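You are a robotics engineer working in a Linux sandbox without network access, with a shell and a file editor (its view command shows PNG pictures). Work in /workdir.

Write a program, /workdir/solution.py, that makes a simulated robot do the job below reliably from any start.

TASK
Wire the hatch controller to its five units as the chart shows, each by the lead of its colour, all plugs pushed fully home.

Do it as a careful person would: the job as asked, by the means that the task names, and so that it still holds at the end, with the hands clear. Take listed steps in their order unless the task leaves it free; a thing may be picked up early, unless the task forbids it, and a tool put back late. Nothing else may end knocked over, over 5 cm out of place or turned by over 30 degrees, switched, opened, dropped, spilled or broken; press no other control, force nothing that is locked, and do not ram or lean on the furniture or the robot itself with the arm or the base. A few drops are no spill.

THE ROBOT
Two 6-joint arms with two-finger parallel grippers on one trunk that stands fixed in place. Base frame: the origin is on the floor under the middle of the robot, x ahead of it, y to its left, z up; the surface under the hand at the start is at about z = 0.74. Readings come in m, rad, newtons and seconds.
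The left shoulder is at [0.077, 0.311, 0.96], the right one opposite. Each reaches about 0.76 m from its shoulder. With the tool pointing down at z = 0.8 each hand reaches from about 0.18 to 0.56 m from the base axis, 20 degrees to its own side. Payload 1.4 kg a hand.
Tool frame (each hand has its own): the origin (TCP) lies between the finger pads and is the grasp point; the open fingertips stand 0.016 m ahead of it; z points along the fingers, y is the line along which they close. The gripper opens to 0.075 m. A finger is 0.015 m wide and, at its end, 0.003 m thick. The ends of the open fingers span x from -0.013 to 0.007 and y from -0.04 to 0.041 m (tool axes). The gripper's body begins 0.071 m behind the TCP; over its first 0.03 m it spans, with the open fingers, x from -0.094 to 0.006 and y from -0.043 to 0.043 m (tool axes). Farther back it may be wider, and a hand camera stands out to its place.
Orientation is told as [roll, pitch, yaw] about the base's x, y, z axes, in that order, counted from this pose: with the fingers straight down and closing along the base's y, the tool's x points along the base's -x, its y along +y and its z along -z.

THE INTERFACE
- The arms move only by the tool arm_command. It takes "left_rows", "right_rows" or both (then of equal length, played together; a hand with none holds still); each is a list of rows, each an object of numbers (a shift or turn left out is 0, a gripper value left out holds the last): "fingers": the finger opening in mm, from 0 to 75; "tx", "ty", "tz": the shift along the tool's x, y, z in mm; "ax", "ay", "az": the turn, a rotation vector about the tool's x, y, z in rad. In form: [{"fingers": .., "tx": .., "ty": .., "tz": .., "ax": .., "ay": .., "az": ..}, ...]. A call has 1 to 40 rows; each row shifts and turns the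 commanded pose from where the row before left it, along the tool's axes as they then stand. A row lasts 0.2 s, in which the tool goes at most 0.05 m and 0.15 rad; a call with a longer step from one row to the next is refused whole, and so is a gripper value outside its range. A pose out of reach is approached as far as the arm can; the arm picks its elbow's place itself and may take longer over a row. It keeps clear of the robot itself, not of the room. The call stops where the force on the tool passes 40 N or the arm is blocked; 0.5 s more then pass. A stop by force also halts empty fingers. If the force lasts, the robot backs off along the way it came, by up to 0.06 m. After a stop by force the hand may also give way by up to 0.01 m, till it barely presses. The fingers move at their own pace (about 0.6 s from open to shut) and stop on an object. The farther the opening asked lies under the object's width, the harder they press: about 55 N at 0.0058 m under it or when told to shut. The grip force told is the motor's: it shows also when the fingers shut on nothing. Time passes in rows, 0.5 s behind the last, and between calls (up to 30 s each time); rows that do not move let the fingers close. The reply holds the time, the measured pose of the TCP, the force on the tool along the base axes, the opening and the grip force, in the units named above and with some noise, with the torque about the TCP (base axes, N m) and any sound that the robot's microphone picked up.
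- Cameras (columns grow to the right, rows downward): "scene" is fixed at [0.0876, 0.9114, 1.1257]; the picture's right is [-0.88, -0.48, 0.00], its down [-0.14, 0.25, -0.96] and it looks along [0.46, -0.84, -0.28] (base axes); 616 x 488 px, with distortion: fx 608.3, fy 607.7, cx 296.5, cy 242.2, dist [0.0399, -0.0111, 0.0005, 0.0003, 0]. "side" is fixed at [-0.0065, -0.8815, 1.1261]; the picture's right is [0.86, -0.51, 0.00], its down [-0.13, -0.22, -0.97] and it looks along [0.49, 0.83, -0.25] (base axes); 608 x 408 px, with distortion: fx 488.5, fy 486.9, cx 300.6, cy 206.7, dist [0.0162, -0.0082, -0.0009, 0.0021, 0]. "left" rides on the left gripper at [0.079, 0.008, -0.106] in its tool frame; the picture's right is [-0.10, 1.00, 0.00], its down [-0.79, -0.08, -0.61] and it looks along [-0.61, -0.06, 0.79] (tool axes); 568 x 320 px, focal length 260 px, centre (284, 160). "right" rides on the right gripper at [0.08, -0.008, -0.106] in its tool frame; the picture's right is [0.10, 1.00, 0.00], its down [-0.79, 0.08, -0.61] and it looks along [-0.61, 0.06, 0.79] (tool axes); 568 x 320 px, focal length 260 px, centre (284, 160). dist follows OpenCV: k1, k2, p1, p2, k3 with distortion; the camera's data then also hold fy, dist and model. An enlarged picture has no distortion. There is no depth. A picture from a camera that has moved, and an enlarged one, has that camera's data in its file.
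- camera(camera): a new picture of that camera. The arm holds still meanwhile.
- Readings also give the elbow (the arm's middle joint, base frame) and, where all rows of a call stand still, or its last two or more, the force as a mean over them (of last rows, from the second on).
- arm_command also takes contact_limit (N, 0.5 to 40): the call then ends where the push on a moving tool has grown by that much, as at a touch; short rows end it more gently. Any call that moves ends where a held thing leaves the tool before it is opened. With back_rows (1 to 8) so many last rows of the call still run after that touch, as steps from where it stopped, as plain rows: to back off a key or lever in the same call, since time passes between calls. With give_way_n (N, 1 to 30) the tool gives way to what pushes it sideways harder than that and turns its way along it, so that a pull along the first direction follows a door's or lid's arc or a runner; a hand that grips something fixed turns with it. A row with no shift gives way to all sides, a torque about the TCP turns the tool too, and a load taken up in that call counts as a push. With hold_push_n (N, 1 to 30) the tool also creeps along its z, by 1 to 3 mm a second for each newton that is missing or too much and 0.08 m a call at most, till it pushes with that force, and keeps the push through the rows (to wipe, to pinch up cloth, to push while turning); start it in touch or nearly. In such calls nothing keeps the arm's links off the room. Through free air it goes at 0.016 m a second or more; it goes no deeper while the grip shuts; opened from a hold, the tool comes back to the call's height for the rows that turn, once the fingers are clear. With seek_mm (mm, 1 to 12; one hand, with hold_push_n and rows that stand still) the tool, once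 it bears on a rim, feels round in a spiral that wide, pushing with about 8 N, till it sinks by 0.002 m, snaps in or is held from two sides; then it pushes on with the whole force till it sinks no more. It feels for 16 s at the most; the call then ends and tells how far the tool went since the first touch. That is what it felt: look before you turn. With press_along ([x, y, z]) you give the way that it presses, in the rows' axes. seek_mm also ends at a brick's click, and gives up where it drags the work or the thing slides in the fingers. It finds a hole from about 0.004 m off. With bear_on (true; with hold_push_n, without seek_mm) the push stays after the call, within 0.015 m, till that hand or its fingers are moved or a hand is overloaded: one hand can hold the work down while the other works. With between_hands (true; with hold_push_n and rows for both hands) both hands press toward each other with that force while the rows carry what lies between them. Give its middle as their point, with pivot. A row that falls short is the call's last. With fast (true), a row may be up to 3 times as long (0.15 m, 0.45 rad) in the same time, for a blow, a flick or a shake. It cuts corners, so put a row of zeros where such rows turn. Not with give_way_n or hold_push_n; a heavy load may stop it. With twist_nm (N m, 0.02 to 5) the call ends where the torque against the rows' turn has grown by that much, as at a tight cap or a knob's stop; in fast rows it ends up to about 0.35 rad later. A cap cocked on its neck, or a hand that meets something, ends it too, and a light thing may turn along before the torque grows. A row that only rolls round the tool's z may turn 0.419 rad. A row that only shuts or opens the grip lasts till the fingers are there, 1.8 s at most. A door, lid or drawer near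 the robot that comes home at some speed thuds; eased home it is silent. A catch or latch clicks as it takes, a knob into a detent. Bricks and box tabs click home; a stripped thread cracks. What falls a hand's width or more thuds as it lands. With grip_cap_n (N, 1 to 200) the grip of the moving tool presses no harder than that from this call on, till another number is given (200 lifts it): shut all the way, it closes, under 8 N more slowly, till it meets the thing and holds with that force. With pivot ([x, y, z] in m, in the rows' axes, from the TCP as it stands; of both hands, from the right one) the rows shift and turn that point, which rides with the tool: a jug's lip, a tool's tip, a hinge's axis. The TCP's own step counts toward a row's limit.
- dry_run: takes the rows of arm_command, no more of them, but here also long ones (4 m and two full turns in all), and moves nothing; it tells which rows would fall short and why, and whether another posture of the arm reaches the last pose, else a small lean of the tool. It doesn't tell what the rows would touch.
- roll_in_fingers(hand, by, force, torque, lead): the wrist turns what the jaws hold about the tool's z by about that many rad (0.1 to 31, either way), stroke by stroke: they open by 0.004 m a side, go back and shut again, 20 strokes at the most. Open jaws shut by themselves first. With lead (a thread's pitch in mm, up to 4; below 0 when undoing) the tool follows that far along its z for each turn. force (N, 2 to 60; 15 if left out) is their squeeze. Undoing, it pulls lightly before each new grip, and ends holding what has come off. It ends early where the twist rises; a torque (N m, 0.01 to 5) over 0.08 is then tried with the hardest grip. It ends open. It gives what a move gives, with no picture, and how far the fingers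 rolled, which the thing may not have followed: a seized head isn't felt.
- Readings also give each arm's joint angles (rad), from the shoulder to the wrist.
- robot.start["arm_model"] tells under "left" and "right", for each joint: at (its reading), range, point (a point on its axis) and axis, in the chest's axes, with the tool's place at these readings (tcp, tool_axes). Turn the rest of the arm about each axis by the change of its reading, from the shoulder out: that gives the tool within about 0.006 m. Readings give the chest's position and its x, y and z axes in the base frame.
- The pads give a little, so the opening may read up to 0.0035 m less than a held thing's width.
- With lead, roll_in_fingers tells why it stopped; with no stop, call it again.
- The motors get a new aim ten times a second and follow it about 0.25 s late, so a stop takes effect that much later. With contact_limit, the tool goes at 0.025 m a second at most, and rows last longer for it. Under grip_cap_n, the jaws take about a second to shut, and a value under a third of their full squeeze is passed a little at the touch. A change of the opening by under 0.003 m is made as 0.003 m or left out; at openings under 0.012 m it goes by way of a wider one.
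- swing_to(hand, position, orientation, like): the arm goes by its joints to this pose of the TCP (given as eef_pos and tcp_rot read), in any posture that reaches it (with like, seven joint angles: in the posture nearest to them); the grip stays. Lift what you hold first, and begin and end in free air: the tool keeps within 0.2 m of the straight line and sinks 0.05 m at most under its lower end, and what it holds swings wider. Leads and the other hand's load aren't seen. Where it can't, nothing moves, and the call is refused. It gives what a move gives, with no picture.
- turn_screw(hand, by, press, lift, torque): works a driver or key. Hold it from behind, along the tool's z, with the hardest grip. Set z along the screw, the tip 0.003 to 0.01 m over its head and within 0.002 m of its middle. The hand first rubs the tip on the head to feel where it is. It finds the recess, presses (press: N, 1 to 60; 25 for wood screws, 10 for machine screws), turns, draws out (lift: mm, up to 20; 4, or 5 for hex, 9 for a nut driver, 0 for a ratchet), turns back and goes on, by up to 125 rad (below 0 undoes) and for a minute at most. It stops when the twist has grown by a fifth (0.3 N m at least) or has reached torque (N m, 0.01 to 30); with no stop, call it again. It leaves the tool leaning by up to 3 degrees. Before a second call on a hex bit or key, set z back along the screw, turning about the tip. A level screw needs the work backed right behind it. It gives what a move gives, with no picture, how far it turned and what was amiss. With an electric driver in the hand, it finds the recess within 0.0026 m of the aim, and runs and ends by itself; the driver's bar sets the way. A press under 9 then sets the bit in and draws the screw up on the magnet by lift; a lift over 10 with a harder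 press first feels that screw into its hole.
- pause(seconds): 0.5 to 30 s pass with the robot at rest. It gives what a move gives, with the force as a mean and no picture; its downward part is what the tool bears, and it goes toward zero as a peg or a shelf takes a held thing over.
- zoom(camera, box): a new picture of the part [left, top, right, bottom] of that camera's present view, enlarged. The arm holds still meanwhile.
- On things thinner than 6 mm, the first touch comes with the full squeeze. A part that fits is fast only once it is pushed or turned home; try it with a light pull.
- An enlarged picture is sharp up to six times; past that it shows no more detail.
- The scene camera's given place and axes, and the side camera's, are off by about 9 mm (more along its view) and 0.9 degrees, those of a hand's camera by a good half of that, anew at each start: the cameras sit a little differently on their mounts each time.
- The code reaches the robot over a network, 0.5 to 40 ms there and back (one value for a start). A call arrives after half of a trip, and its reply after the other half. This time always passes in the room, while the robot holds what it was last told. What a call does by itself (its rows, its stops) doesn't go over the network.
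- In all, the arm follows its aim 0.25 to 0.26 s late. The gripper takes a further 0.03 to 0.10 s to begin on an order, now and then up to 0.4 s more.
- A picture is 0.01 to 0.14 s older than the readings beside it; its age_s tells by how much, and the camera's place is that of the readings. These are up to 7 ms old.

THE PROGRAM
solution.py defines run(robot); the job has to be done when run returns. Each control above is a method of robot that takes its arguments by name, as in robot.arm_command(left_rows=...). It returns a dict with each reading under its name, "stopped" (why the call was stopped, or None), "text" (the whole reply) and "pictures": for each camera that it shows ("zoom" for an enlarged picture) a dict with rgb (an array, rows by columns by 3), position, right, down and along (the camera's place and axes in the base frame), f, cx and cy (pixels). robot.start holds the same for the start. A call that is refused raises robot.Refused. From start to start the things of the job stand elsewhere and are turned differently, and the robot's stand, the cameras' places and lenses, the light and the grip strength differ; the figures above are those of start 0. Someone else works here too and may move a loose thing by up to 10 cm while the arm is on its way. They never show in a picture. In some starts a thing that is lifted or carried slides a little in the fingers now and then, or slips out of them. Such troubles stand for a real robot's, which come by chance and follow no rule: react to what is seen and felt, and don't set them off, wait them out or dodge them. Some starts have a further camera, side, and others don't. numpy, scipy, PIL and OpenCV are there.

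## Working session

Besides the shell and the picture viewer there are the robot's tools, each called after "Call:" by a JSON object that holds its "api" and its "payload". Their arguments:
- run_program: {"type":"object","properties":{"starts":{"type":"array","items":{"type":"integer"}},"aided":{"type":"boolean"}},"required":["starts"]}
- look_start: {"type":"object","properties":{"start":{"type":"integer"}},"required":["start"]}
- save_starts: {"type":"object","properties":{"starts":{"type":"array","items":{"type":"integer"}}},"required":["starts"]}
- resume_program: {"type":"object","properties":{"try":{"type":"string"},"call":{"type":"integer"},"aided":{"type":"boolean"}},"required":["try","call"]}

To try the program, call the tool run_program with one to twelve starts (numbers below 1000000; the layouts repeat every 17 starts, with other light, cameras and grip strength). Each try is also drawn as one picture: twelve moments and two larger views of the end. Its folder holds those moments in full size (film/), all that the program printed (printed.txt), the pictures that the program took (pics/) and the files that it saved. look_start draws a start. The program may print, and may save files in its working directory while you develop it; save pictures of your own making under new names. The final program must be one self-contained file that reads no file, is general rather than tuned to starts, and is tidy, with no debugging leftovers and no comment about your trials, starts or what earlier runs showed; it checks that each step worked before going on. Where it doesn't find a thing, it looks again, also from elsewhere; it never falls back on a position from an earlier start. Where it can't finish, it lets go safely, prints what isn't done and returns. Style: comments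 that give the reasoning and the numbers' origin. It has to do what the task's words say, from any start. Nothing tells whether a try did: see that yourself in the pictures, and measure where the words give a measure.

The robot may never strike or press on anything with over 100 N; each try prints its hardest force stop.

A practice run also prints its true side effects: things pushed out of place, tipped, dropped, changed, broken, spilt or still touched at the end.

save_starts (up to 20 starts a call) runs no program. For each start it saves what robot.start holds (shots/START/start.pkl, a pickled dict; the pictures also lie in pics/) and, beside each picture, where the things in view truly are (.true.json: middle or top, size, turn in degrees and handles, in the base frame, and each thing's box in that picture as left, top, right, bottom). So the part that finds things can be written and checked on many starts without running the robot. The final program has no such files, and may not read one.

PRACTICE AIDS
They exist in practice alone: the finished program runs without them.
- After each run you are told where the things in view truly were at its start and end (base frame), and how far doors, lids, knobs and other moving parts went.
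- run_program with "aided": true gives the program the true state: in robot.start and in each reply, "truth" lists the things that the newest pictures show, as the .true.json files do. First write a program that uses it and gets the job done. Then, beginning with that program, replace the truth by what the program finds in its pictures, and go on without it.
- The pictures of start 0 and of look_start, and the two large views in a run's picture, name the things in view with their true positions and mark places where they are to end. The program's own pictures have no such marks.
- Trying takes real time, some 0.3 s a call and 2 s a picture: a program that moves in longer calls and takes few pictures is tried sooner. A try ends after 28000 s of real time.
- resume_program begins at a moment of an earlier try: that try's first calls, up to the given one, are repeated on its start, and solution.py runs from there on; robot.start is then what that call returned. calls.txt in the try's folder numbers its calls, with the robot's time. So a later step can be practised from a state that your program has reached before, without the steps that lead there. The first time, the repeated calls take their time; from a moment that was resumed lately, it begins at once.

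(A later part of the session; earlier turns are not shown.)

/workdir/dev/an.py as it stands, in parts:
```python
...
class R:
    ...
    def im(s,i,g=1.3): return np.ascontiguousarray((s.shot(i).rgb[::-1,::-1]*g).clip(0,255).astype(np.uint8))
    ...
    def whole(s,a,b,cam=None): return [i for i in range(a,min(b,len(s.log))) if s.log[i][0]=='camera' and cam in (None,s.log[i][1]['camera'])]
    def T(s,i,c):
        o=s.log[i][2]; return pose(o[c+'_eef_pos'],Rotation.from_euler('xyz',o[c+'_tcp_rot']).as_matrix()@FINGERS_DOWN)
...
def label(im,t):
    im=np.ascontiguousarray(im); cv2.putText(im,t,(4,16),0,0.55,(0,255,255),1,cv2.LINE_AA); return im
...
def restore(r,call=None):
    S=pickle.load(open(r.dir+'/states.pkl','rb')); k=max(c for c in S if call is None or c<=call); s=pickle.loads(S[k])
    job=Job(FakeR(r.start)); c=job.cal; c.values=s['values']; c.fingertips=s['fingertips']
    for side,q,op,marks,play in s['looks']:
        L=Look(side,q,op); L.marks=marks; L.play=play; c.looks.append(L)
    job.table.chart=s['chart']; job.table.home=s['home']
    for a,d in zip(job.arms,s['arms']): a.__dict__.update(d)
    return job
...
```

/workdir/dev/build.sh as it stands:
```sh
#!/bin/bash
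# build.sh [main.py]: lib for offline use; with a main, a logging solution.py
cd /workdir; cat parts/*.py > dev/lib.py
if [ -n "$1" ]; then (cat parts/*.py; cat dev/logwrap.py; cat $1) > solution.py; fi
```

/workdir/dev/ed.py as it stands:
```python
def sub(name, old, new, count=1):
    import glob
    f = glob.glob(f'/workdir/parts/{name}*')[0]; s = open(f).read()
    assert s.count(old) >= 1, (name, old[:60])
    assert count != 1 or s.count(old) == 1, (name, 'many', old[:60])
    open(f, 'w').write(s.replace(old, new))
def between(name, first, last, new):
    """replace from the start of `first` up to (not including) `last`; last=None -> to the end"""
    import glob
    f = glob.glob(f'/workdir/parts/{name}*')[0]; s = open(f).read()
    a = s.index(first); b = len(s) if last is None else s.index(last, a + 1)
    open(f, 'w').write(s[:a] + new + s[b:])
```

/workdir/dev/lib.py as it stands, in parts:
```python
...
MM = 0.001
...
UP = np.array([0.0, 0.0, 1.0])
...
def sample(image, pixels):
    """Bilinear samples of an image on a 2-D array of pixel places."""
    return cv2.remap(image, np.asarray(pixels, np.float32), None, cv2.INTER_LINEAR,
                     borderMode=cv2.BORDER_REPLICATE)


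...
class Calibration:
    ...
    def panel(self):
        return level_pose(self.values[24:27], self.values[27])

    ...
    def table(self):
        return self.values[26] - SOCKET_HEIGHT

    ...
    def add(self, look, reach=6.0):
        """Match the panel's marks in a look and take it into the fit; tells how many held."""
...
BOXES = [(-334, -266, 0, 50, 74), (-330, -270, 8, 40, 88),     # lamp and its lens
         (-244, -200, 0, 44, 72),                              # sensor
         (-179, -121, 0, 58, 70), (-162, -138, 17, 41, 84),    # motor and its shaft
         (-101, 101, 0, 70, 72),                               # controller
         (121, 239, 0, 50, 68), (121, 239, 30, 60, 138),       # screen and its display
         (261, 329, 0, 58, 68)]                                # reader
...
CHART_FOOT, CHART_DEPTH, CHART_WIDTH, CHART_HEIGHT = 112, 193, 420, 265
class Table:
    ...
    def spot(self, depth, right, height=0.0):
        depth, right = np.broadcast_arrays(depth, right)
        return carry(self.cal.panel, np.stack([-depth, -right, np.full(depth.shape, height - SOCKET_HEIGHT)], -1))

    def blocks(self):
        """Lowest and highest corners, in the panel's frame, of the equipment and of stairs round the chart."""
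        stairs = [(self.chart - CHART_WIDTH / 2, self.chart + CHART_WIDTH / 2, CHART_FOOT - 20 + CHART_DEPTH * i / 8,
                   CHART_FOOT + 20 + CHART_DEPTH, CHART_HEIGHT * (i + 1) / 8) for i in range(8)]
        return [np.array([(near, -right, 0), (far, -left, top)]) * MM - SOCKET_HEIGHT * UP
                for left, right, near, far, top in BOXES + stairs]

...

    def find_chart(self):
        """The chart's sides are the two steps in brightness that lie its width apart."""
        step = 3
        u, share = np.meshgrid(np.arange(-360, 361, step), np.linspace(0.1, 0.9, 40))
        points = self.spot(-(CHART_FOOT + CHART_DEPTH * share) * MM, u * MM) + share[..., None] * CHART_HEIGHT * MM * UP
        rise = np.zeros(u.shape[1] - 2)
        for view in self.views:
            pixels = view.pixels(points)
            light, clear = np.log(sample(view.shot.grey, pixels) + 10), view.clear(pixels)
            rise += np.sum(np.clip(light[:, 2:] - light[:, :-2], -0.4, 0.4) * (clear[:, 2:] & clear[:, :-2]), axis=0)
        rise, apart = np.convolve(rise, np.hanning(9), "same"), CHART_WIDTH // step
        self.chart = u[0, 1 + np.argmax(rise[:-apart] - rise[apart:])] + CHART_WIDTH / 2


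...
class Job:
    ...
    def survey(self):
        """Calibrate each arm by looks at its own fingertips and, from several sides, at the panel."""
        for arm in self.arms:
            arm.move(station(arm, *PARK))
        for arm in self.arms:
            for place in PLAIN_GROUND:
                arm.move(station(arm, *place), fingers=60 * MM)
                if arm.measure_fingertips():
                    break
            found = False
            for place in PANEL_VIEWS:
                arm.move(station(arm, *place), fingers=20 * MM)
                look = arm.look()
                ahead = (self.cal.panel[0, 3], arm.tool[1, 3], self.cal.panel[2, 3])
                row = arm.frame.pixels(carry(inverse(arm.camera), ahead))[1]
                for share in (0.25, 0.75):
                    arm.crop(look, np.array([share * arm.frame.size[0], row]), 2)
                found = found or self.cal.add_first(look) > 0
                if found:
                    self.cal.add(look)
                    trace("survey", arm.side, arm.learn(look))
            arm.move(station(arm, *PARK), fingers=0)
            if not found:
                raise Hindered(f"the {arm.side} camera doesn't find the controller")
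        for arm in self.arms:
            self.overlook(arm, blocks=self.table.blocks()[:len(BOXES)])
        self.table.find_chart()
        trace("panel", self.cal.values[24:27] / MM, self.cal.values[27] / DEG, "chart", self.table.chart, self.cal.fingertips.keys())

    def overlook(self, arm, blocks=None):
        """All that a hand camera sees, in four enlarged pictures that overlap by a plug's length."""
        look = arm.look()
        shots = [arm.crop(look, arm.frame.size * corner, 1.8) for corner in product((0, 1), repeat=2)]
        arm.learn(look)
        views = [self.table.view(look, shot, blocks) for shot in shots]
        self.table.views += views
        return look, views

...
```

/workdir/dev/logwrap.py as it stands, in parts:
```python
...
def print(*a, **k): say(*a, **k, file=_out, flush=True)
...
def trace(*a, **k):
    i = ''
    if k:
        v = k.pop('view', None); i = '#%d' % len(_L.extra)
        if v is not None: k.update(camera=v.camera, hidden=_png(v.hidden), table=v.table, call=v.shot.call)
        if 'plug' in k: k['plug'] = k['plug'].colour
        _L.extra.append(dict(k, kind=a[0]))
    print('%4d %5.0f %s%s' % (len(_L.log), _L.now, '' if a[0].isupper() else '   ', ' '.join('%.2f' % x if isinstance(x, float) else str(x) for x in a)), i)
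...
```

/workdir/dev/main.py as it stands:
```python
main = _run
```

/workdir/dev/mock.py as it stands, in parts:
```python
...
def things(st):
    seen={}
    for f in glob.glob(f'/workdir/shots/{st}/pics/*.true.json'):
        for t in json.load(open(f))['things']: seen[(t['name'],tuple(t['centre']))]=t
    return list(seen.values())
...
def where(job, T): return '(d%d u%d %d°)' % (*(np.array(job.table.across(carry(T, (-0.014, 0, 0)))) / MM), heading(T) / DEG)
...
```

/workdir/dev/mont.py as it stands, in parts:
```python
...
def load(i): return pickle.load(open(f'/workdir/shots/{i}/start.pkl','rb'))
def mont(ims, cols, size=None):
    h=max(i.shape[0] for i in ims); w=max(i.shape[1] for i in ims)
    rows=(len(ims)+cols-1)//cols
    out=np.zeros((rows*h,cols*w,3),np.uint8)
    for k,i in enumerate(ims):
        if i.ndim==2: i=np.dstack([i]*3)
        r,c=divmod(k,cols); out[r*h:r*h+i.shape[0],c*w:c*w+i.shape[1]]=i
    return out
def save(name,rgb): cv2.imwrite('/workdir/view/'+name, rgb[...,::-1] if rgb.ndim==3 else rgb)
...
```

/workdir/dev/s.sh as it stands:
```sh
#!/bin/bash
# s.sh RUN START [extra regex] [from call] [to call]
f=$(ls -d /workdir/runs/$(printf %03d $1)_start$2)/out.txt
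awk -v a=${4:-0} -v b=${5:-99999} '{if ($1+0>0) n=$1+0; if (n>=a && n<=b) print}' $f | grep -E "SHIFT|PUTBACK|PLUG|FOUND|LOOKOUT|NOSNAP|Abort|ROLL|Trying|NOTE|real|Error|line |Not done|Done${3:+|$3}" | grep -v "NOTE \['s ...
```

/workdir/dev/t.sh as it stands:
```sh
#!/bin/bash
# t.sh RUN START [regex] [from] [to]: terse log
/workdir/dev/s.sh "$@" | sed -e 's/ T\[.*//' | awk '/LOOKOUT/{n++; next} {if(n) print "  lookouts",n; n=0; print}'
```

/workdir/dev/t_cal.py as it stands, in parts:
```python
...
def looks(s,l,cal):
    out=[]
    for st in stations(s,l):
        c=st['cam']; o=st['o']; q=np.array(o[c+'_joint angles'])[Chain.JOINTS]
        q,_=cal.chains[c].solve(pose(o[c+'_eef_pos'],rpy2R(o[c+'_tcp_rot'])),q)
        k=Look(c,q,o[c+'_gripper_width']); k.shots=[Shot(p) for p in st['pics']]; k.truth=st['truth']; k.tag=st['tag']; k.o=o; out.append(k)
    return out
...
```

```bash
cd /workdir; for s in 45 35 31; do echo == $s; dev/t.sh 15 $s '^ *[0-9]+ +[0-9]+ [A-Z]|Trying|Done' | grep -v File | cut -c1-130; done
```

```text
== 45
 80 46 FOUND blue (d50 u18 -8°)0.99 (d61 u77 -9°)1.00
 80 46 PLUG port 4 blue right (d50 u18 -8°) 
 170 99 FOUND white (d44 u-188 0°)0.97 (d48 u-125 -4°)0.83
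 170 99 PLUG LAMP white left (d44 u-188 0°) 
 203 126 NOSNAP 24 -5.59 
 208 130 NOSNAP 28 -6.02 
 ! the white plug sticks in LAMP.
 210 132 PUTBACK (d18 u-298 0°) -> (d60 u-294 0°) 0.00 
 235 142 FOUND white (d60 u-293 2°)0.97 (d47 u-127 -31°)0.88
 235 142 PLUG LAMP white left (d60 u-293 2°) 
 288 175 FOUND white (d47 u-127 -31°)0.83
 288 175 PLUG port 3 white left (d47 u-127 -31°) 
 356 221 FOUND green (d201 u206 2°)1.00 (d205 u144 0°)1.00
 356 221 SHIFT green right (d201 u206 2°) -> (d120 u200 0°) 0.05 F-12 b14 
 392 249 FOUND green (d205 u142 -2°)0.99 (d120 u199 0°)1.00
 392 249 SHIFT green left (d205 u142 -2°) -> (d105 u-219 59°) 0.032 F-12 b14 skew12 
 439 290 FOUND green (d105 u-216 74°)0.99 (d126 u191 -75°)1.00
 439 290 PLUG SENSOR green left (d105 u-216 74°) 
 489 326 FOUND green (d151 u159 -87°)1.00
 489 326 PLUG port 2 green left (d151 u159 -87°) 
 556 377 FOUND blue (d52 u75 -26°)0.87
 556 377 PLUG READER blue right (d52 u75 -26°) 
  lookouts 12
 713 482 FOUND yellow (d-171 u-354 158°)0.90 
 ! the yellow plug lies where no hand can take it.
  lookouts 12
 810 542 FOUND yellow (d-171 u-355 158°)0.88 
 ! the yellow plug lies where no hand can take it.
  lookouts 12
 907 602 FOUND yellow (d-171 u-354 157°)0.89 
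 ! the yellow plug lies where no hand can take it.
  lookouts 12
1004 663 FOUND yellow (d-171 u-355 158°)0.90 
 ! the yellow plug lies where no hand can take it.
  lookouts 12
1101 723 FOUND yellow (d-172 u-354 158°)0.90 
 ! the yellow plug lies where no hand can take it.
  lookouts 12
1198 784 FOUND yellow (d-170 u-354 157°)0.86 
 ! the yellow plug lies where no hand can take it.
 if _tries[name] > MAX_TRIES: raise Abort(name)
<run_path>.Abort: SCREEN
real 1439 cpu 81
== 35
 87 53 FOUND blue (d64 u-93 -4°)1.00 (d68 u-33 -4°)1.00
 87 53 SHIFT blue left (d68 u-33 -4°) -> (d90 u95 0°) 0.01 F10 b14 
 119 75 FOUND blue (d63 u-90 27°)1.00 (d89 u96 -16°)0.99
 119 75 PLUG port 4 blue left (d63 u-90 27°) 
 277 170 FOUND white (d43 u-279 -4°)0.98 (d39 u-339 -4°)0.99
 277 170 SHIFT white left (d43 u-279 -4°) -> (d90 u-234 0°) 0.01 F20 b14 
 320 206 FOUND white (d89 u-233 0°)0.99 (d57 u-345 20°)0.99
 320 206 PLUG LAMP white left (d57 u-345 20°) 
 377 240 FOUND white (d89 u-233 -1°)0.98
 377 240 PLUG port 3 white left (d89 u-233 -1°) 
 428 276 FOUND green (d129 u148 -7°)1.00 (d132 u210 -3°)0.85
 428 276 SHIFT green left (d129 u148 -7°) -> (d105 u-219 59°) 0.008 F10 b14 
 460 300 FOUND green (d107 u-217 68°)0.96 (d134 u196 -87°)1.00
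 460 300 PLUG SENSOR green left (d107 u-217 68°) 
 510 336 FOUND green (d140 u116 -95°)1.00
 510 336 PLUG port 2 green left (d140 u116 -95°) 
 564 379 FOUND blue (d109 u10 -61°)0.84
 564 379 SHIFT blue right (d109 u10 -61°) -> (d105 u290 -40°) 0.009 F0 b14 
 595 403 FOUND blue (d109 u287 -71°)1.00
 595 403 PLUG READER blue right (d109 u287 -71°) 
 646 440 FOUND yellow (d-182 u-356 -175°)0.91 (d-187 u-297 -175°)0.94
 646 440 SHIFT yellow left (d-182 u-356 -175°) -> (d105 u140 -130°) 0.152 B28 b14 skew12 
 678 480 FOUND yellow (d151 u-257 78°)0.99 (d91 u136 -94°)1.00
 678 480 PLUG SCREEN yellow left (d91 u136 -94°) 
 728 520 FOUND yellow (d151 u-257 78°)0.99
 728 520 PLUG port 5 yellow left (d151 u-257 78°) 
 ! the yellow plug has slid too far in the fingers.
 745 538 PUTBACK (d59 u74 -1°) -> (d75 u80 0°) 0.00 
 765 550 FOUND yellow (d91 u83 3°)0.99
 765 550 PLUG port 5 yellow left (d91 u83 3°) 
 798 576 NOSNAP 24 -1.07 
  lookouts 1
 828 595 FOUND red (d-147 u450 -165°)1.00 (d-134 u393 -165°)1.00 
 828 595 SHIFT red right (d-147 u450 -165°) -> (d90 u20 130°) 0.352 B20 b14 
 861 632 FOUND red (d83 u28 96°)0.72 (d87 u389 -74°)1.00
 861 632 SHIFT red left (d83 u28 96°) -> (d90 u-144 59°) 0.014 B10 b14 
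 893 658 FOUND red (d90 u-131 89°)1.00 (d103 u299 -89°)0.89
 893 658 SHIFT red left (d90 u-131 89°) -> (d90 u-144 59°) 0.013 F10 b14 
 925 682 FOUND red (d92 u-134 92°)1.00 (d103 u297 -90°)0.87
 925 682 SHIFT red left (d92 u-134 92°) -> (d90 u-144 59°) 0.013 F10 b14 
 957 706 FOUND red (d93 u-133 90°)1.00 (d103 u297 -90°)0.87
 957 706 SHIFT red left (d93 u-133 90°) -> (d90 u-144 59°) 0.013 F10 b14 
 989 730 FOUND red (d93 u-136 91°)1.00 (d104 u296 -90°)0.87
 989 730 SHIFT red left (d93 u-136 91°) -> (d90 u-144 59°) 0.013 F10 b14 
 if _tries[name] > MAX_TRIES: raise Abort(name)
<run_path>.Abort: MOTOR
real 1620 cpu 59
== 31
 80 46 FOUND blue (d90 u-126 34°)0.99 (d52 u-64 22°)1.00
 97 46 FOUND white (d82 u-282 6°)0.95 (d77 u-223 6°)0.97
 97 46 SHIFT white right (d77 u-223 6°) -> (d90 u305 0°) 0.08 F41 b14 skew24 
 136 75 FOUND white (d135 u-87 101°)0.84 (d90 u303 -38°)1.00
 136 75 SHIFT white right (d135 u-87 101°) -> (d90 u245 10°) 0.02 F10 b14 
 172 107 FOUND blue (d93 u-82 18°)1.00 (d52 u-63 21°)1.00
 184 107 FOUND green (d33 u89 -19°)0.97 (d60 u143 -17°)1.00
 184 107 SHIFT green right (d60 u143 -17°) -> (d60 u305 0°) 0.11 F10 b14 
  lookouts 1
 224 137 FOUND green (d28 u97 34°)0.91 (d57 u304 -19°)0.99 
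 224 137 SHIFT green right (d28 u97 34°) -> (d60 u215 0°) 0.07 F20 b14 
 ! the fingers get no clean hold of the green plug.
 251 151 FOUND blue (d26 u96 37°)1.00 (d93 u-82 18°)1.00 (d53 u-62 24°)1.00
 251 151 PLUG port 4 blue right (d93 u-82 18°) 
  lookouts 1
 350 215 FOUND white (d88 u247 -2°)1.00 (d94 u307 -1°)0.97 
 350 215 SHIFT white right (d88 u247 -2°) -> (d105 u-174 59°) 0.026 F28 b14 
 388 239 FOUND white (d104 u-171 82°)0.92 (d93 u264 -67°)1.00
 388 239 SHIFT white left (d104 u-171 82°) -> (d105 u-294 59°) 0.008 F10 b14 
 426 264 FOUND white (d105 u-288 86°)0.94 (d125 u165 -86°)0.90
 426 264 PLUG LAMP white left (d105 u-288 86°) 
 483 303 FOUND white (d131 u119 -91°)0.87
 483 303 PLUG port 3 white left (d131 u119 -91°) 
 ! the white plug has slid too far in the fingers.
 508 326 PUTBACK (d54 u0 0°) -> (d90 u-84 0°) 0.00 
 535 338 FOUND white (d87 u-80 -12°)0.78 (d86 u-93 -5°)0.76
 535 338 PLUG port 3 white left (d87 u-80 -12°) 
 586 376 FOUND green (d96 u54 -65°)0.97 (d22 u39 -34°)1.00
 586 376 PLUG SENSOR green left (d96 u54 -65°) 
 636 415 FOUND green (d30 u32 -54°)0.92
 ! the green plug lies where no hand can take it.
 647 415 FOUND green (d30 u32 -54°)0.91
 ! the green plug lies where no hand can take it.
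 658 415 FOUND green (d30 u32 -54°)0.87
 ! the green plug lies where no hand can take it.
 669 415 FOUND green (d30 u32 -54°)0.89
 ! the green plug lies where no hand can take it.
 680 415 FOUND green (d30 u32 -53°)0.91
 ! the green plug lies where no hand can take it.
 691 415 FOUND green (d30 u32 -54°)0.91
 ! the green plug lies where no hand can take it.
 if _tries[name] > MAX_TRIES: raise Abort(name)
<run_path>.Abort: port 2
real 920 cpu 60
```

```bash
cd /workdir; for s in 45 35 19 31; do echo == $s; grep -hE ' (held|enter|NOSNAP|PUTBACK) ' runs/015_*start$s/out.txt | awk '{ $2=""; printf "%s", $0; if ($3!="held") print ""; else printf " |"}' | sed -e 's/{[^}]*}//g' -e 's/  */ /g' -e 's/\[ /[/g' | cut -c1-220; done
```

```text
== 45
97 held blue [-0.26 0.05 0.79 -0.12 0.39 -0.06] 0.75 75 15.70 #4 |110 enter port 4 [0. 0.] [-2.52 0.98 0.76] [0.03 1.71 -2.04] [0.04 1.69 -1.79]
114 held blue [0.21 0.02 -0.12 -0.04 -0. 0.07] 0.76 76 15.70 #5 |127 enter port 4 [-1.2 1.43] [-4.29 -1.21 0.93] [0.04 -3.58 -2.48] [0.08 -3.56 -2.45]
131 held blue [0.1 0.02 -0.11 0.02 0.22 0.04] 0.75 75 15.70 #6 |144 enter port 4 [1.31 3.16] [-2.85 0.41 2.83] [1.19 -0.07 0.15] [3.53 -0.33 0.06]
187 held white [-0.52 -0.34 -3.44 0.01 7.86 -0.71] 0.40 30 11.20 #17 |200 enter LAMP [0. 0.] [-2.13 -0.21 1.3 ] [0.62 -0.17 -4.17] [2.13 -0.09 -4.12]
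203 NOSNAP 24 -5.59
208 NOSNAP 28 -6.02
210 PUTBACK (d18 u-298 0°) -> (d60 u-294 0°) 0.00
252 held white [-0.46 -0.12 -0.24 0.04 -0.37 -0.21] 0.63 50 11.20 #26 |265 enter LAMP [0. 0.] [-3.15 0.67 1.79] [1.02 0.22 0.75] [2.6 0.25 0.74]
305 held white [-1.05 -0.33 -2.96 0.01 7.2 -0.92] 0.45 34 11.20 #34 |318 enter port 3 [0. 0.] [-1.89 -0.56 2.87] [0.18 -0.5 -0.09] [0.13 -0.5 0.56]
322 held white [1.09 0.1 3. -0.02 -7.96 0.4 ] 0.66 52 11.20 #35 |335 enter port 3 [0.35 0.06] [-4.4 0.26 1.99] [2.03 -0.02 -0.16] [5.36 -0.06 -0.24]
456 held green [-2.12 -0.18 0.61 -0. 0.16 -0.29] 0.69 51 10.30 #51 |469 enter SENSOR [0. 0.] [-2.68 -0.08 1.23] [3.58 -0.03 -0.15] [8.5 -0.02 -0.14]
506 held green [-1.95 -0.4 -1.8 -0.1 7.57 -1.05] 0.49 33 10.30 #56 |519 enter port 2 [0. 0.] [-1.03 -2.93 2.4 ] [1.14 -2.41 -1.34] [1.15 -2.43 -1.36]
523 held green [1.07 0.29 2.79 -0. -7.37 0.88] 0.72 53 10.30 #57 |536 enter port 2 [1.69 0.94] [-3.19 0.91 2.32] [3.6 0.15 0.09] [10.18 -0.05 -0.33]
573 held blue [-0.31 0.07 0.55 -0.2 -0.36 -0.44] 0.76 77 15.80 #62 |586 enter READER [0. 0.] [-1.77 -0.83 -0.08] [1.37 -0.76 0.29] [2.25 -0.53 0.26]
590 held blue [-0.38 0.01 0.09 0. 0.09 0.24] 0.75 77 15.70 #63 |603 enter READER [0.53 -0.21] [-3.36 0.69 -0.56] [1.17 0.46 0.39] [3.29 0.04 0.33]
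== 35
136 held blue [-0.55 -0.09 0.39 0.4 0.4 0.17] 0.81 82 15.70 #9 |149 enter port 4 [0. 0.] [-3.38 0.97 1.1 ] [0.35 1.71 -3.07] [0.37 1.76 -3.12]
153 held blue [0.06 -0. -0.06 0.19 0.01 -0.07] 0.80 81 15.70 #10 |166 enter port 4 [-1.2 2.15] [-2.19 -1.44 2.95] [0.38 1.6 -3.1 ] [0.39 1.6 -3.07]
170 held blue [-0.05 0. -0.1 0.08 0.41 -0.04] 0.80 80 15.70 #11 |183 enter port 4 [-2.32 4.32] [-2.61 -3.21 5.56] [0.31 -3.31 3.45] [0.3 -3.37 3.48]
187 held blue [-0.03 0.01 -0. 0.02 0.03 -0.02] 0.78 78 15.70 #12 |200 enter port 4 [0. 2.96] [-2.8 -0.7 4.21] [0.24 1.08 -2.33] [0.81 1.05 -1.72]
204 held blue [-0.04 -0.03 -0.1 -0.1 0.32 -0.1 ] 0.77 76 15.70 #13 |217 enter port 4 [-0.75 3.54] [-2.77 -2. 4.08] [0.22 1.44 -2.19] [0.99 0.94 -1.43]
221 held blue [-0.02 -0.01 -0.1 -0.04 0.34 -0.02] 0.77 75 15.70 #14 |234 enter port 4 [-0.85 5.07] [-4.12 -0.51 5.78] [0.27 -0.36 2.24] [0.9 1.02 0.32]
238 held blue [0.04 0.02 -0.16 -0.06 0.42 0.05] 0.79 77 15.70 #15 |251 enter port 4 [-1.51 3.5 ] [-2.98 -0.95 4.22] [0.94 -0.82 0.19] [3.81 0. 0.11]
337 held white [0.56 -0.26 0.08 0.03 -0.23 -0.31] 0.54 44 11.30 #37 |350 enter LAMP [0. 0.] [-3.83 0.22 -0.46] [1.32 0.25 0.45] [3.47 0.28 0.45]
394 held white [-0.11 -0.29 0.41 0.01 -0.35 -0.45] 0.60 49 11.20 #49 |407 enter port 3 [0. 0.] [-2.7 1.16 0.29] [1.6 0.07 0.31] [4.3 0.06 0.23]
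477 held green [-0.93 -0.21 0.77 0.02 0.44 -0.14] 0.66 51 10.60 #59 |490 enter SENSOR [0. 0.] [-2.25 -0.72 0.56] [3.63 0.05 0.06] [8.38 0.08 0.02]
531 held green [-1.19 -0.26 1.2 0.03 -0.55 -0.41] 0.69 55 10.30 #64 |544 enter port 2 [0. 0.] [-2.12 -1.03 0.66] [3.43 -0.01 -0.05] [8.58 0.01 -0.07]
612 held blue [-1.29 0.24 0.23 -1.05 0.91 -0.46] 0.83 80 15.80 #72 |625 enter READER [0. 0.] [-3.65 -0.13 -0.89] [1.24 0.1 0.31] [3.73 -0.07 0.16]
695 held yellow [-0.58 -0.6 -0.42 -0.23 0.79 -1.31] 0.85 93 16.20 #82 |708 enter SCREEN [0. 0.] [-3.38 1.19 0.18] [3.44 -0.22 0.04] [8.05 0.09 -0.05]
745 held yellow [-15.16 -0.06 0.52 0.96 1.59 0.91] 0.97 109 16.00 #87 |745 PUTBACK (d59 u74 -1°) -> (d75 u80 0°) 0.00
782 held yellow [-1.14 -0.14 -0.04 0.11 0.25 0.13] 0.87 97 16.00 #91 |795 enter port 5 [0. 0.] [-3.36 0.9 0.43] [2.97 0.35 -0.01] [8. 0.37 -0.13]
798 NOSNAP 24 -1.07
== 19
129 held blue [-0.27 0.02 0.9 -0.13 -0.12 -0.2 ] 0.75 75 15.70 #8 |142 enter port 4 [0. 0.] [-2.24 1.17 0.46] [0.89 0.99 0.07] [3.76 0.11 -0.01]
183 held white [-0.75 -0.6 -1.17 -0.1 3.28 -1.33] 0.39 29 11.20 #17 |196 enter LAMP [0. 0.] [-1.23 -0.21 2.58] [0.53 -0.49 -1.87] [3.14 -0.49 -1.84]
237 held white [-0.62 -0.13 0.46 -0.03 -0.65 -0.39] 0.63 49 11.20 #26 |250 enter port 3 [0. 0.] [-3.8 -1.04 0.78] [1.97 -0.13 0.08] [5.05 -0.14 -0. ]
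353 held green [-0.3 -0.03 0.67 0.01 -0.19 0.07] 0.66 48 10.20 #40 |366 enter SENSOR [0. 0.] [-2.85 -0.65 0.04] [3.39 0.08 -0.05] [8.52 0.11 -0.14]
405 held green [-1.18 -0.03 0.53 0.03 0.76 0.04] 0.72 52 10.40 #45 |418 enter port 2 [0. 0.] [-3.51 -1.02 1.81] [3.04 0.1 0.05] [9.41 0.03 -0.1 ]
455 held blue [-1.4 0.05 0.53 0.05 0.54 -0.49] 0.79 79 15.70 #50 |468 enter READER [0. 0.] [-2.77 -0.64 0.43] [1.19 -0.78 0.23] [3.02 -0.41 0.15]
570 held yellow [-0.45 0.05 1.15 -0.31 -0.11 -0.62] 0.83 91 16.10 #64 |583 enter SCREEN [0. 0.] [-3.3 0.5 0.53] [2.91 0.14 0.1 ] [7.8 0.06 -0.01]
621 held yellow [-1.97 0.51 1.16 0.28 -1.41 0.89] 0.81 89 15.90 #70 |634 enter port 5 [0. 0.] [-3.77 0.22 -0.17] [2.8 -0.19 -0. ] [7.91 0.06 -0.15]
708 held red [-0.75 0.34 0.12 0.01 0.14 0.55] 0.69 56 11.60 #80 |721 enter MOTOR [0. 0.] [-4.68 -0.42 0.26] [2.37 0.07 -0.06] [5.58 0.07 -0.12]
757 held red [-1.09 -0.2 0.75 0. -0.1 -0.56] 0.77 60 11.60 #85 |770 enter port 1 [0. 0.] [-3.73 0.04 -0.25] [1.93 -0.13 -0.02] [5.53 -0.13 -0.11]
== 31
268 held blue [-0.67 0.23 0.93 0.46 -0.17 0.4 ] 0.77 72 15.80 #37 |281 enter port 4 [0. 0.] [-2.28 1.44 0.81] [0.05 1.46 -0.69] [0.08 1.44 -0.63]
285 held blue [-0.22 0.04 0.05 0.13 0.07 0.14] 0.80 74 15.80 #38 |298 enter port 4 [-1.02 0.48] [-2.52 -0.77 1.9 ] [-0.26 -2.86 -4.07] [-0.25 -2.81 -4.06]
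302 held blue [-0.02 -0.08 0.08 0.01 -0.14 -0.17] 0.78 73 15.80 #39 |315 enter port 4 [0.98 3.33] [-3.32 1.06 3.64] [0.97 0.51 0.45] [3.82 -0.06 0.33]
443 held white [-0.88 -0.74 0.06 -0.05 1.56 -0.91] 0.49 37 11.50 #71 |456 enter LAMP [0. 0.] [-4.35 -0.68 0.6 ] [1. -0.15 0.04] [4.19 -0.06 -0.07]
508 held white [-6.33 -0.01 3.4 0.04 -5.65 0.49] 0.52 44 11.20 #92 |508 PUTBACK (d54 u0 0°) -> (d90 u-84 0°) 0.00
552 held white [0.14 -0.49 0.85 0.01 -1.62 -0.21] 0.63 49 11.50 #103 |565 enter port 3 [0. 0.] [-1.3 -0.51 0.74] [0.98 0.12 0.29] [3.65 0.12 0.27]
603 held green [-2.45 -0.3 0.62 0.01 1.41 0.26] 0.49 35 10.20 #109 |616 enter SENSOR [0. 0.] [-3.48 -0.62 -0.1 ] [3.59 0.49 -0.73] [5.26 0.48 -0.76]
```

```bash
cd /workdir; dev/t.sh 15 45 'recognise|LOOKOUT|FOUND' 615 713 | cut -c1-150; grep -E ' LOOKOUT ' runs/015_*start45/out.txt | head -12; dev/py <<'EOF'
r=R(15,45)
W=r.whole(615,713,'left'); print(W)
save('a.png',mont([label(r.im(i),str(i)) for i in W[:9]],3))
EOF
```

```text
  lookouts 5
 661 446 recognise yellow [0.64 0.35 0.74] 0.90 0.90 43 #65
  lookouts 4
 690 466 recognise yellow [0.64 0.34 0.74] 0.90 0.90 75 #66
  lookouts 2
 705 475 recognise yellow [ 0.28 -0.95 0.74] 0.26 0.26 36 #67
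  lookouts 1
 713 482 FOUND yellow (d-171 u-354 158°)0.90 
 ! the yellow plug lies where no hand can take it.
 624   421 LOOKOUT left (0.45, 0.42, 0.95, -12, 5) 
 632   426 LOOKOUT left (0.28, 0.1, 0.96, -10, 0) 
 640   434 LOOKOUT right (0.45, 0.42, 0.95, -12, 5) 
 646   436 LOOKOUT right (0.28, 0.1, 0.96, -10, 0) 
 654   444 LOOKOUT left (0.46, 0.49, 0.92, -55, 5) 
 661   446 LOOKOUT left (0.26, 0.14, 0.9, -30, -15) 
 669   454 LOOKOUT right (0.46, 0.49, 0.92, -55, 5) 
 675   456 LOOKOUT right (0.26, 0.14, 0.9, -30, -15) 
 683   464 LOOKOUT left (0.3, 0.5, 0.96, 30, 0) 
 690   466 LOOKOUT left (0.28, 0.3, 0.96, 0, 0) 
 698   472 LOOKOUT right (0.3, 0.5, 0.96, 30, 0) 
 705   475 LOOKOUT right (0.28, 0.3, 0.96, 0, 0) 
[627, 633, 655, 662, 684, 691]
```

View /workdir/view/a.png

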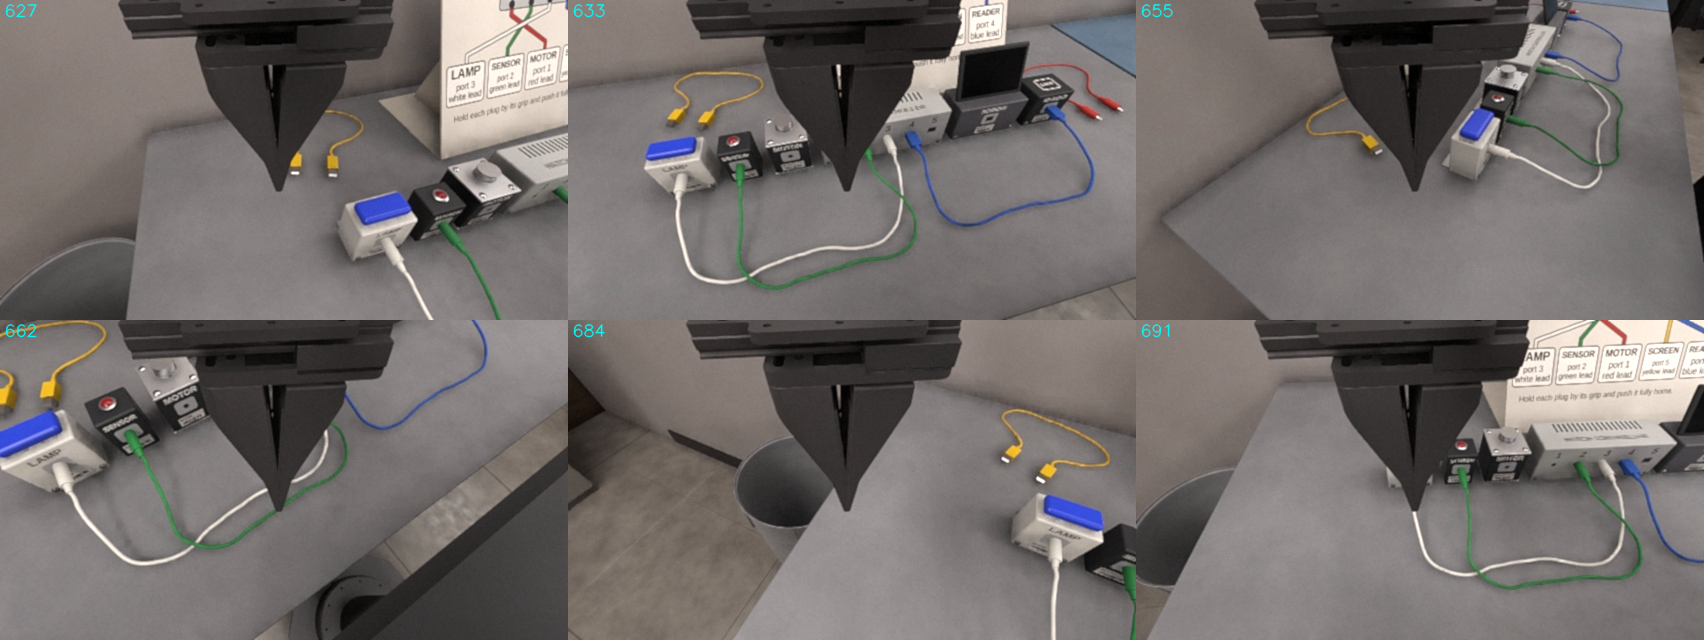

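```bash
cd /workdir; grep -h ' panel ' runs/01[345]_*/out.txt | cut -c1-120; ls -d runs/01[345]_*; dev/py <<'EOF'
from mock import things
pan=pickle.load(open('/workdir/dev/panels.pkl','rb'))
for st in range(17):
    print(st,[(round((min(pan[st][1],0.1)-t['centre'][1])*1000),round((t['centre'][0]-(0.454 if pan[st][0]<0.48 else 0.504))*1000),t['yaw']) for t in things(st) if 'chart' in t['name']],end='; ')
r=R(15,45)
W=r.whole(55,72); print(W)
save('a.png',mont([label(r.im(i),str(i)) for i in r.whole(0,70)],3))
EOF
```

```text
  68    45    panel [506.48  15.31 774.56] 1.81 chart 6.00 dict_keys(['left', 'right']) 
  74    50    panel [444.95  92.08 771.73] -1.08 chart -27.00 dict_keys(['left', 'right']) 
  68    47    panel [455.04  -9.96 772.2 ] -1.37 chart 87.00 dict_keys(['left', 'right']) 
  79    56    panel [454.08 -92.76 771.57] 1.02 chart 27.00 dict_keys(['left', 'right']) 
  77    51    panel [444.8   91.78 771.83] -1.15 chart -30.00 dict_keys(['left', 'right']) 
  68    48    panel [502.85   5.27 772.7 ] 0.35 chart -30.00 dict_keys(['left', 'right']) 
  68    46    panel [454.52  -9.34 771.86] -1.37 chart 90.00 dict_keys(['left', 'right']) 
  79    54    panel [453.88 -92.84 771.69] 1.00 chart 27.00 dict_keys(['left', 'right']) 
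  68    46    panel [436.53 -56.   776.17] -0.65 chart -45.00 dict_keys(['left', 'right']) 
  68    46    panel [511.4    4.94 770.67] 0.84 chart -15.00 dict_keys(['left', 'right']) 
  74    53    panel [444.74  92.55 771.99] -1.03 chart -30.00 dict_keys(['left', 'right']) 
  68    46    panel [454.93  -9.85 772.37] -1.37 chart -129.00 dict_keys(['left', 'right']) 
runs/013_start0
runs/013_start1
runs/013_start11
runs/013_start15
runs/014_start18
runs/014_start21
runs/014_start28
runs/014_start32
runs/015_start19
runs/015_start31
runs/015_start35
runs/015_start45
0 []; 1 []; 2 []; 3 []; 4 [(-36, 205, -93.0)]; 5 [(37, 208, -91.0)]; 6 []; 7 [(-9, 210, -94.0)]; 8 [(-26, 188, -90.0)]; 9 [(5, 197, -86.0)]; 10 []; 11 [(93, 218, -88.0)]; 12 [(77, 206, -89.0)]; 13 []; 14 []; 15 [(47, 208, -92.0)]; 16 [(42, 208, -88.0)]; [58, 63, 68]
```

View /workdir/view/a.png

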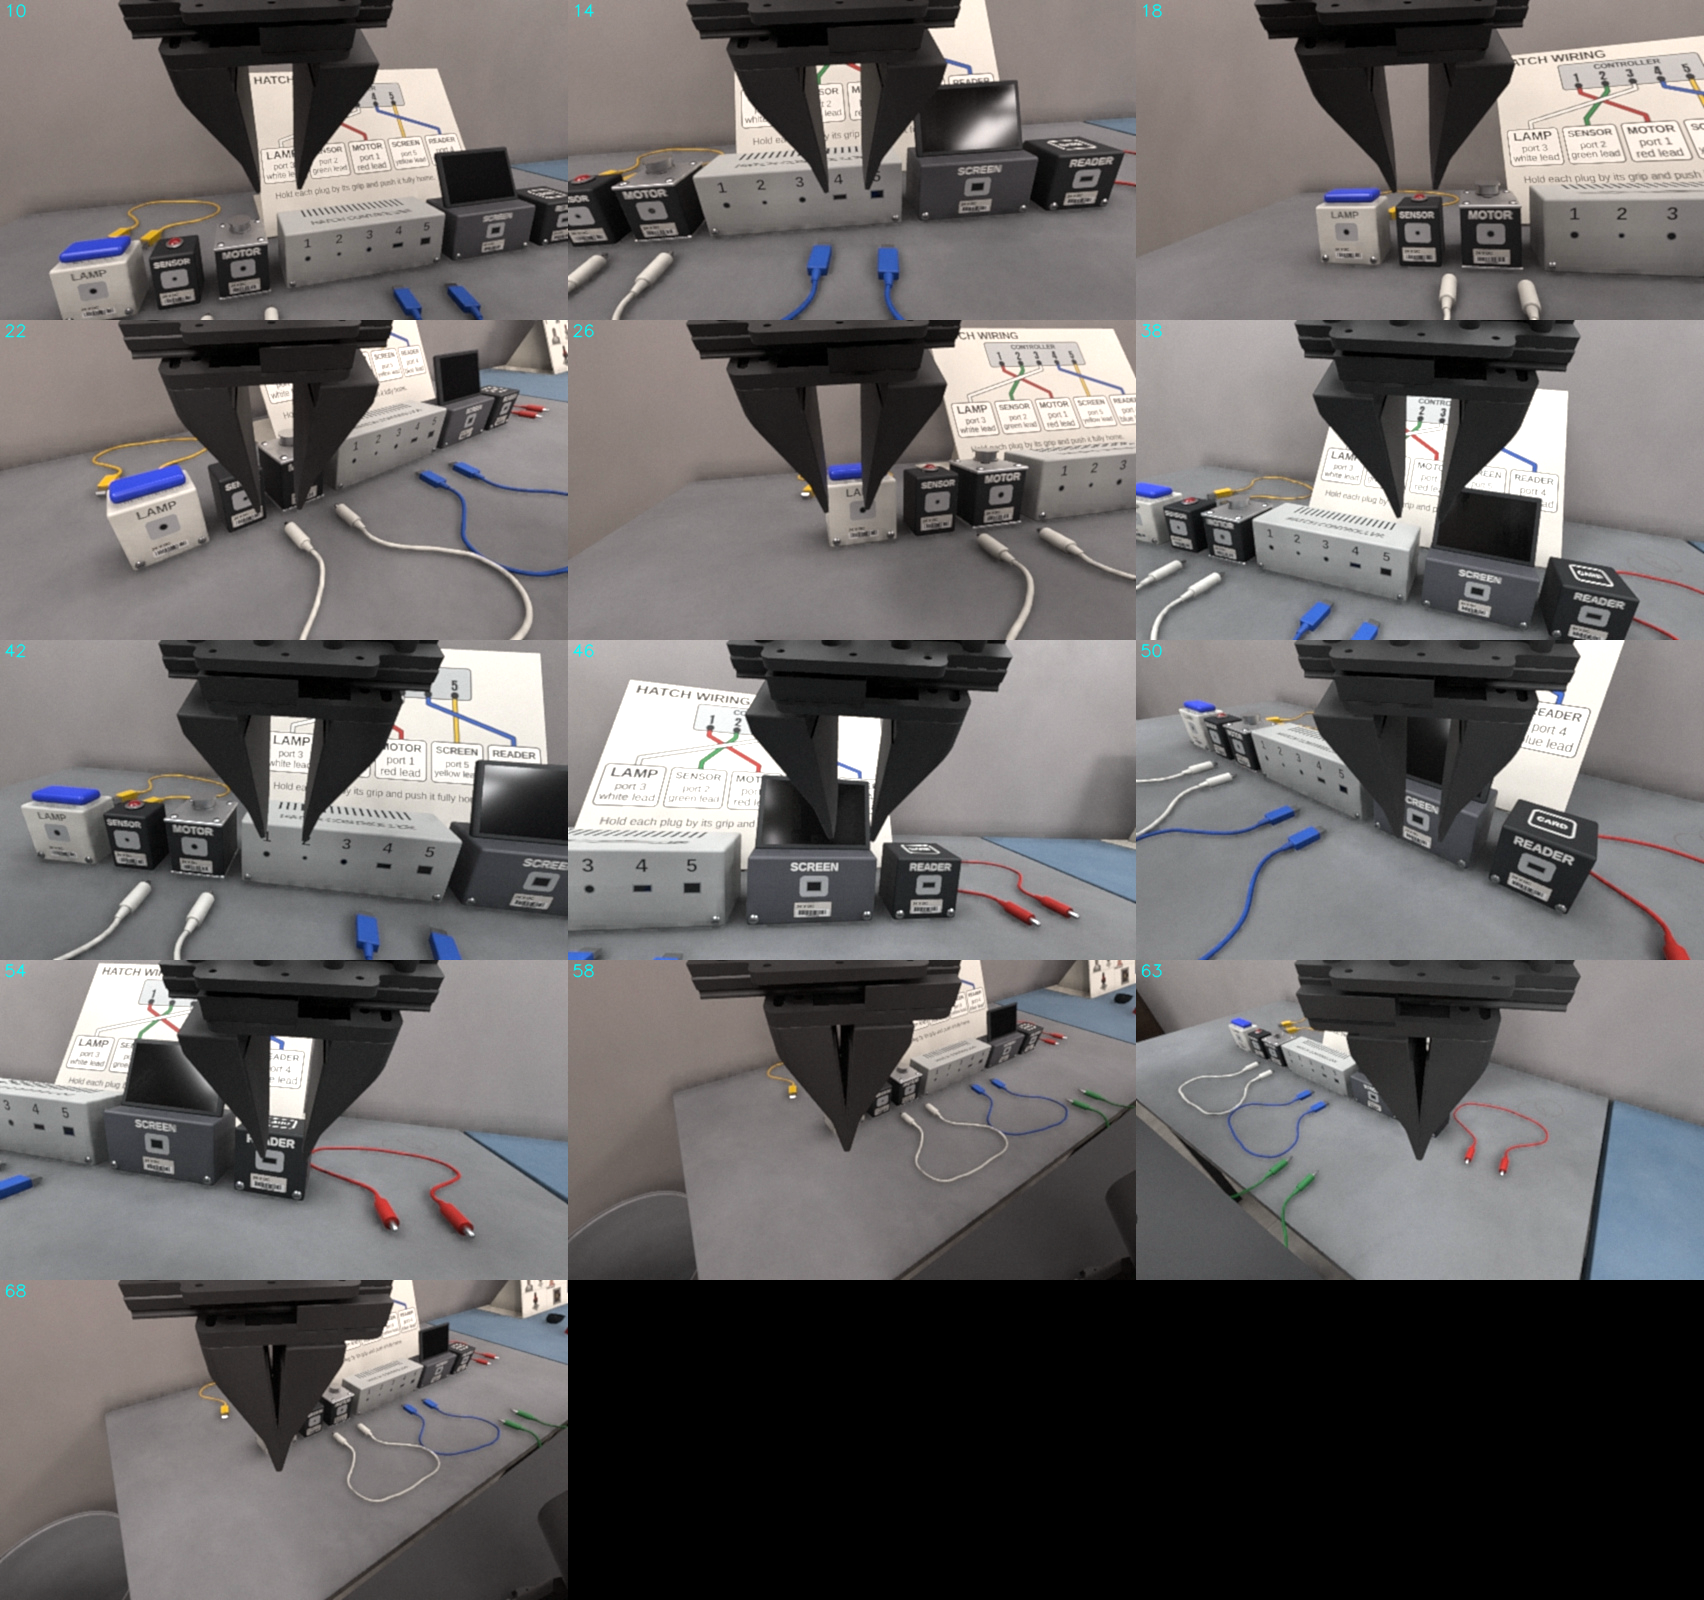

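```bash
cd /workdir; dev/py <<'EOF'
from ed import *
between('45','    def find_chart',None,'''    def find_chart(self, pictures):
        """The chart's sides are the two steps in brightness that lie its width apart."""
        step = 3
        u, share = np.meshgrid(np.arange(-390, 391, step), np.linspace(0.1, 0.9, 40))
        points = self.spot(-(CHART_FOOT + CHART_DEPTH * share) * MM, u * MM) + share[..., None] * CHART_HEIGHT * MM * UP
        rise = np.zeros(u.shape[1] - 2)
        for look, shot in pictures:
            view = self.view(look, shot, self.blocks()[:len(BOXES)])
            pixels = view.pixels(points)
            light, clear = np.log(sample(shot.grey, pixels) + 10), view.clear(pixels)
            rise += np.sum(np.clip(light[:, 2:] - light[:, :-2], -0.4, 0.4) * (clear[:, 2:] & clear[:, :-2]), axis=0)
        rise, apart = np.convolve(rise, np.hanning(11), "same"), CHART_WIDTH // step
        self.chart = u[0, 1 + np.argmax(rise[:-apart] - rise[apart:])] + CHART_WIDTH / 2
        trace("chart", self.chart, score=rise[:-apart] - rise[apart:])
''')
sub('80','''        for arm in self.arms:
            self.overlook(arm, blocks=self.table.blocks()[:len(BOXES)])
        self.table.find_chart()
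''','''        self.table.find_chart(pictures)
''')
sub('80','''                if found:
                    self.cal.add(look)
''','''                if found:
                    pictures.append((look, look.shots[0]))
                    self.cal.add(look)
''')
sub('80','''from several sides, at the panel."""
''','''from several sides, at the panel."""
        pictures = []
''')
sub('80','def overlook(self, arm, blocks=None):','def overlook(self, arm):')
sub('80','self.table.view(look, shot, blocks) for shot in shots','self.table.view(look, shot) for shot in shots')
EOF
dev/build.sh; dev/py <<'EOF'
def tr(*a,score=None,**k):
    if score is not None:
        i=score.argmax(); s=score.copy(); s[max(0,i-12):i+13]=0; print('chart',a[1],'peak %.0f next %.0f'%(score[i],s.max()))
lib.trace=tr
for n,st in ((14,18),(14,21),(14,28),(14,32),(15,19),(15,31),(15,35),(15,45)):
    r=R(n,st); job=restore(r,90)
    W=r.whole(0,100)[:10]; L=job.cal.looks[:10]
    print(n,st,job.table.chart,end=' '); job.table.find_chart([(l,r.shot(i)) for l,i in zip(L,W)])
EOF
```

```text
14 18 -30.0 chart -21.0 peak 45 next 13
14 21 -30.0 chart -54.0 peak 141 next 34
14 28 90.0 chart 96.0 peak 136 next 9
14 32 27.0 chart 33.0 peak 91 next 14
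15 19 -45.0 chart -90.0 peak 57 next 23
15 31 -15.0 chart -30.0 peak 117 next 15
15 35 -30.0 chart -21.0 peak 54 next 19
15 45 -129.0 chart 96.0 peak 127 next 12
```

```bash
cd /workdir; dev/py <<'EOF'
from mock import things
print([(st,[t['size'] for t in things(st) if 'chart' in t['name']]) for st in (4,5,7,8,9,11,12,15,16)])
ims=[]
for n,st in ((14,18),(14,21),(15,19),(14,32)):
    r=R(n,st); job=restore(r,90); T=job.table
    W=r.whole(0,100)[:10]; L=job.cal.looks[:10]
    u, share = np.meshgrid(np.arange(-390, 391, 2.), np.linspace(1.1, -0.1, 130))
    points = T.spot(-(CHART_FOOT + CHART_DEPTH * share) * MM, u * MM) + share[..., None] * CHART_HEIGHT * MM * UP
    for k in (0,1,4,5,6,7,9,8):
        v=T.view(L[k],r.shot(W[k]),T.blocks()[:9]); px=v.pixels(points)
        im=(sample(v.shot.rgb,px)*np.where(v.clear(px),1,0.3)[...,None]).clip(0,255).astype(np.uint8)
        for x in range(-300,301,100): im[-8:,(x+390)//2]=(255,0,0)
        ims.append(label(im,f'{st} {k}'))
save('a.png',mont(ims,4))
EOF
```

```text
[(4, [[0.42, 0.193, 0.265]]), (5, [[0.42, 0.193, 0.265]]), (7, [[0.42, 0.193, 0.265]]), (8, [[0.42, 0.193, 0.265]]), (9, [[0.42, 0.193, 0.265]]), (11, [[0.42, 0.193, 0.265]]), (12, [[0.42, 0.193, 0.265]]), (15, [[0.42, 0.193, 0.265]]), (16, [[0.42, 0.193, 0.265]])]
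```

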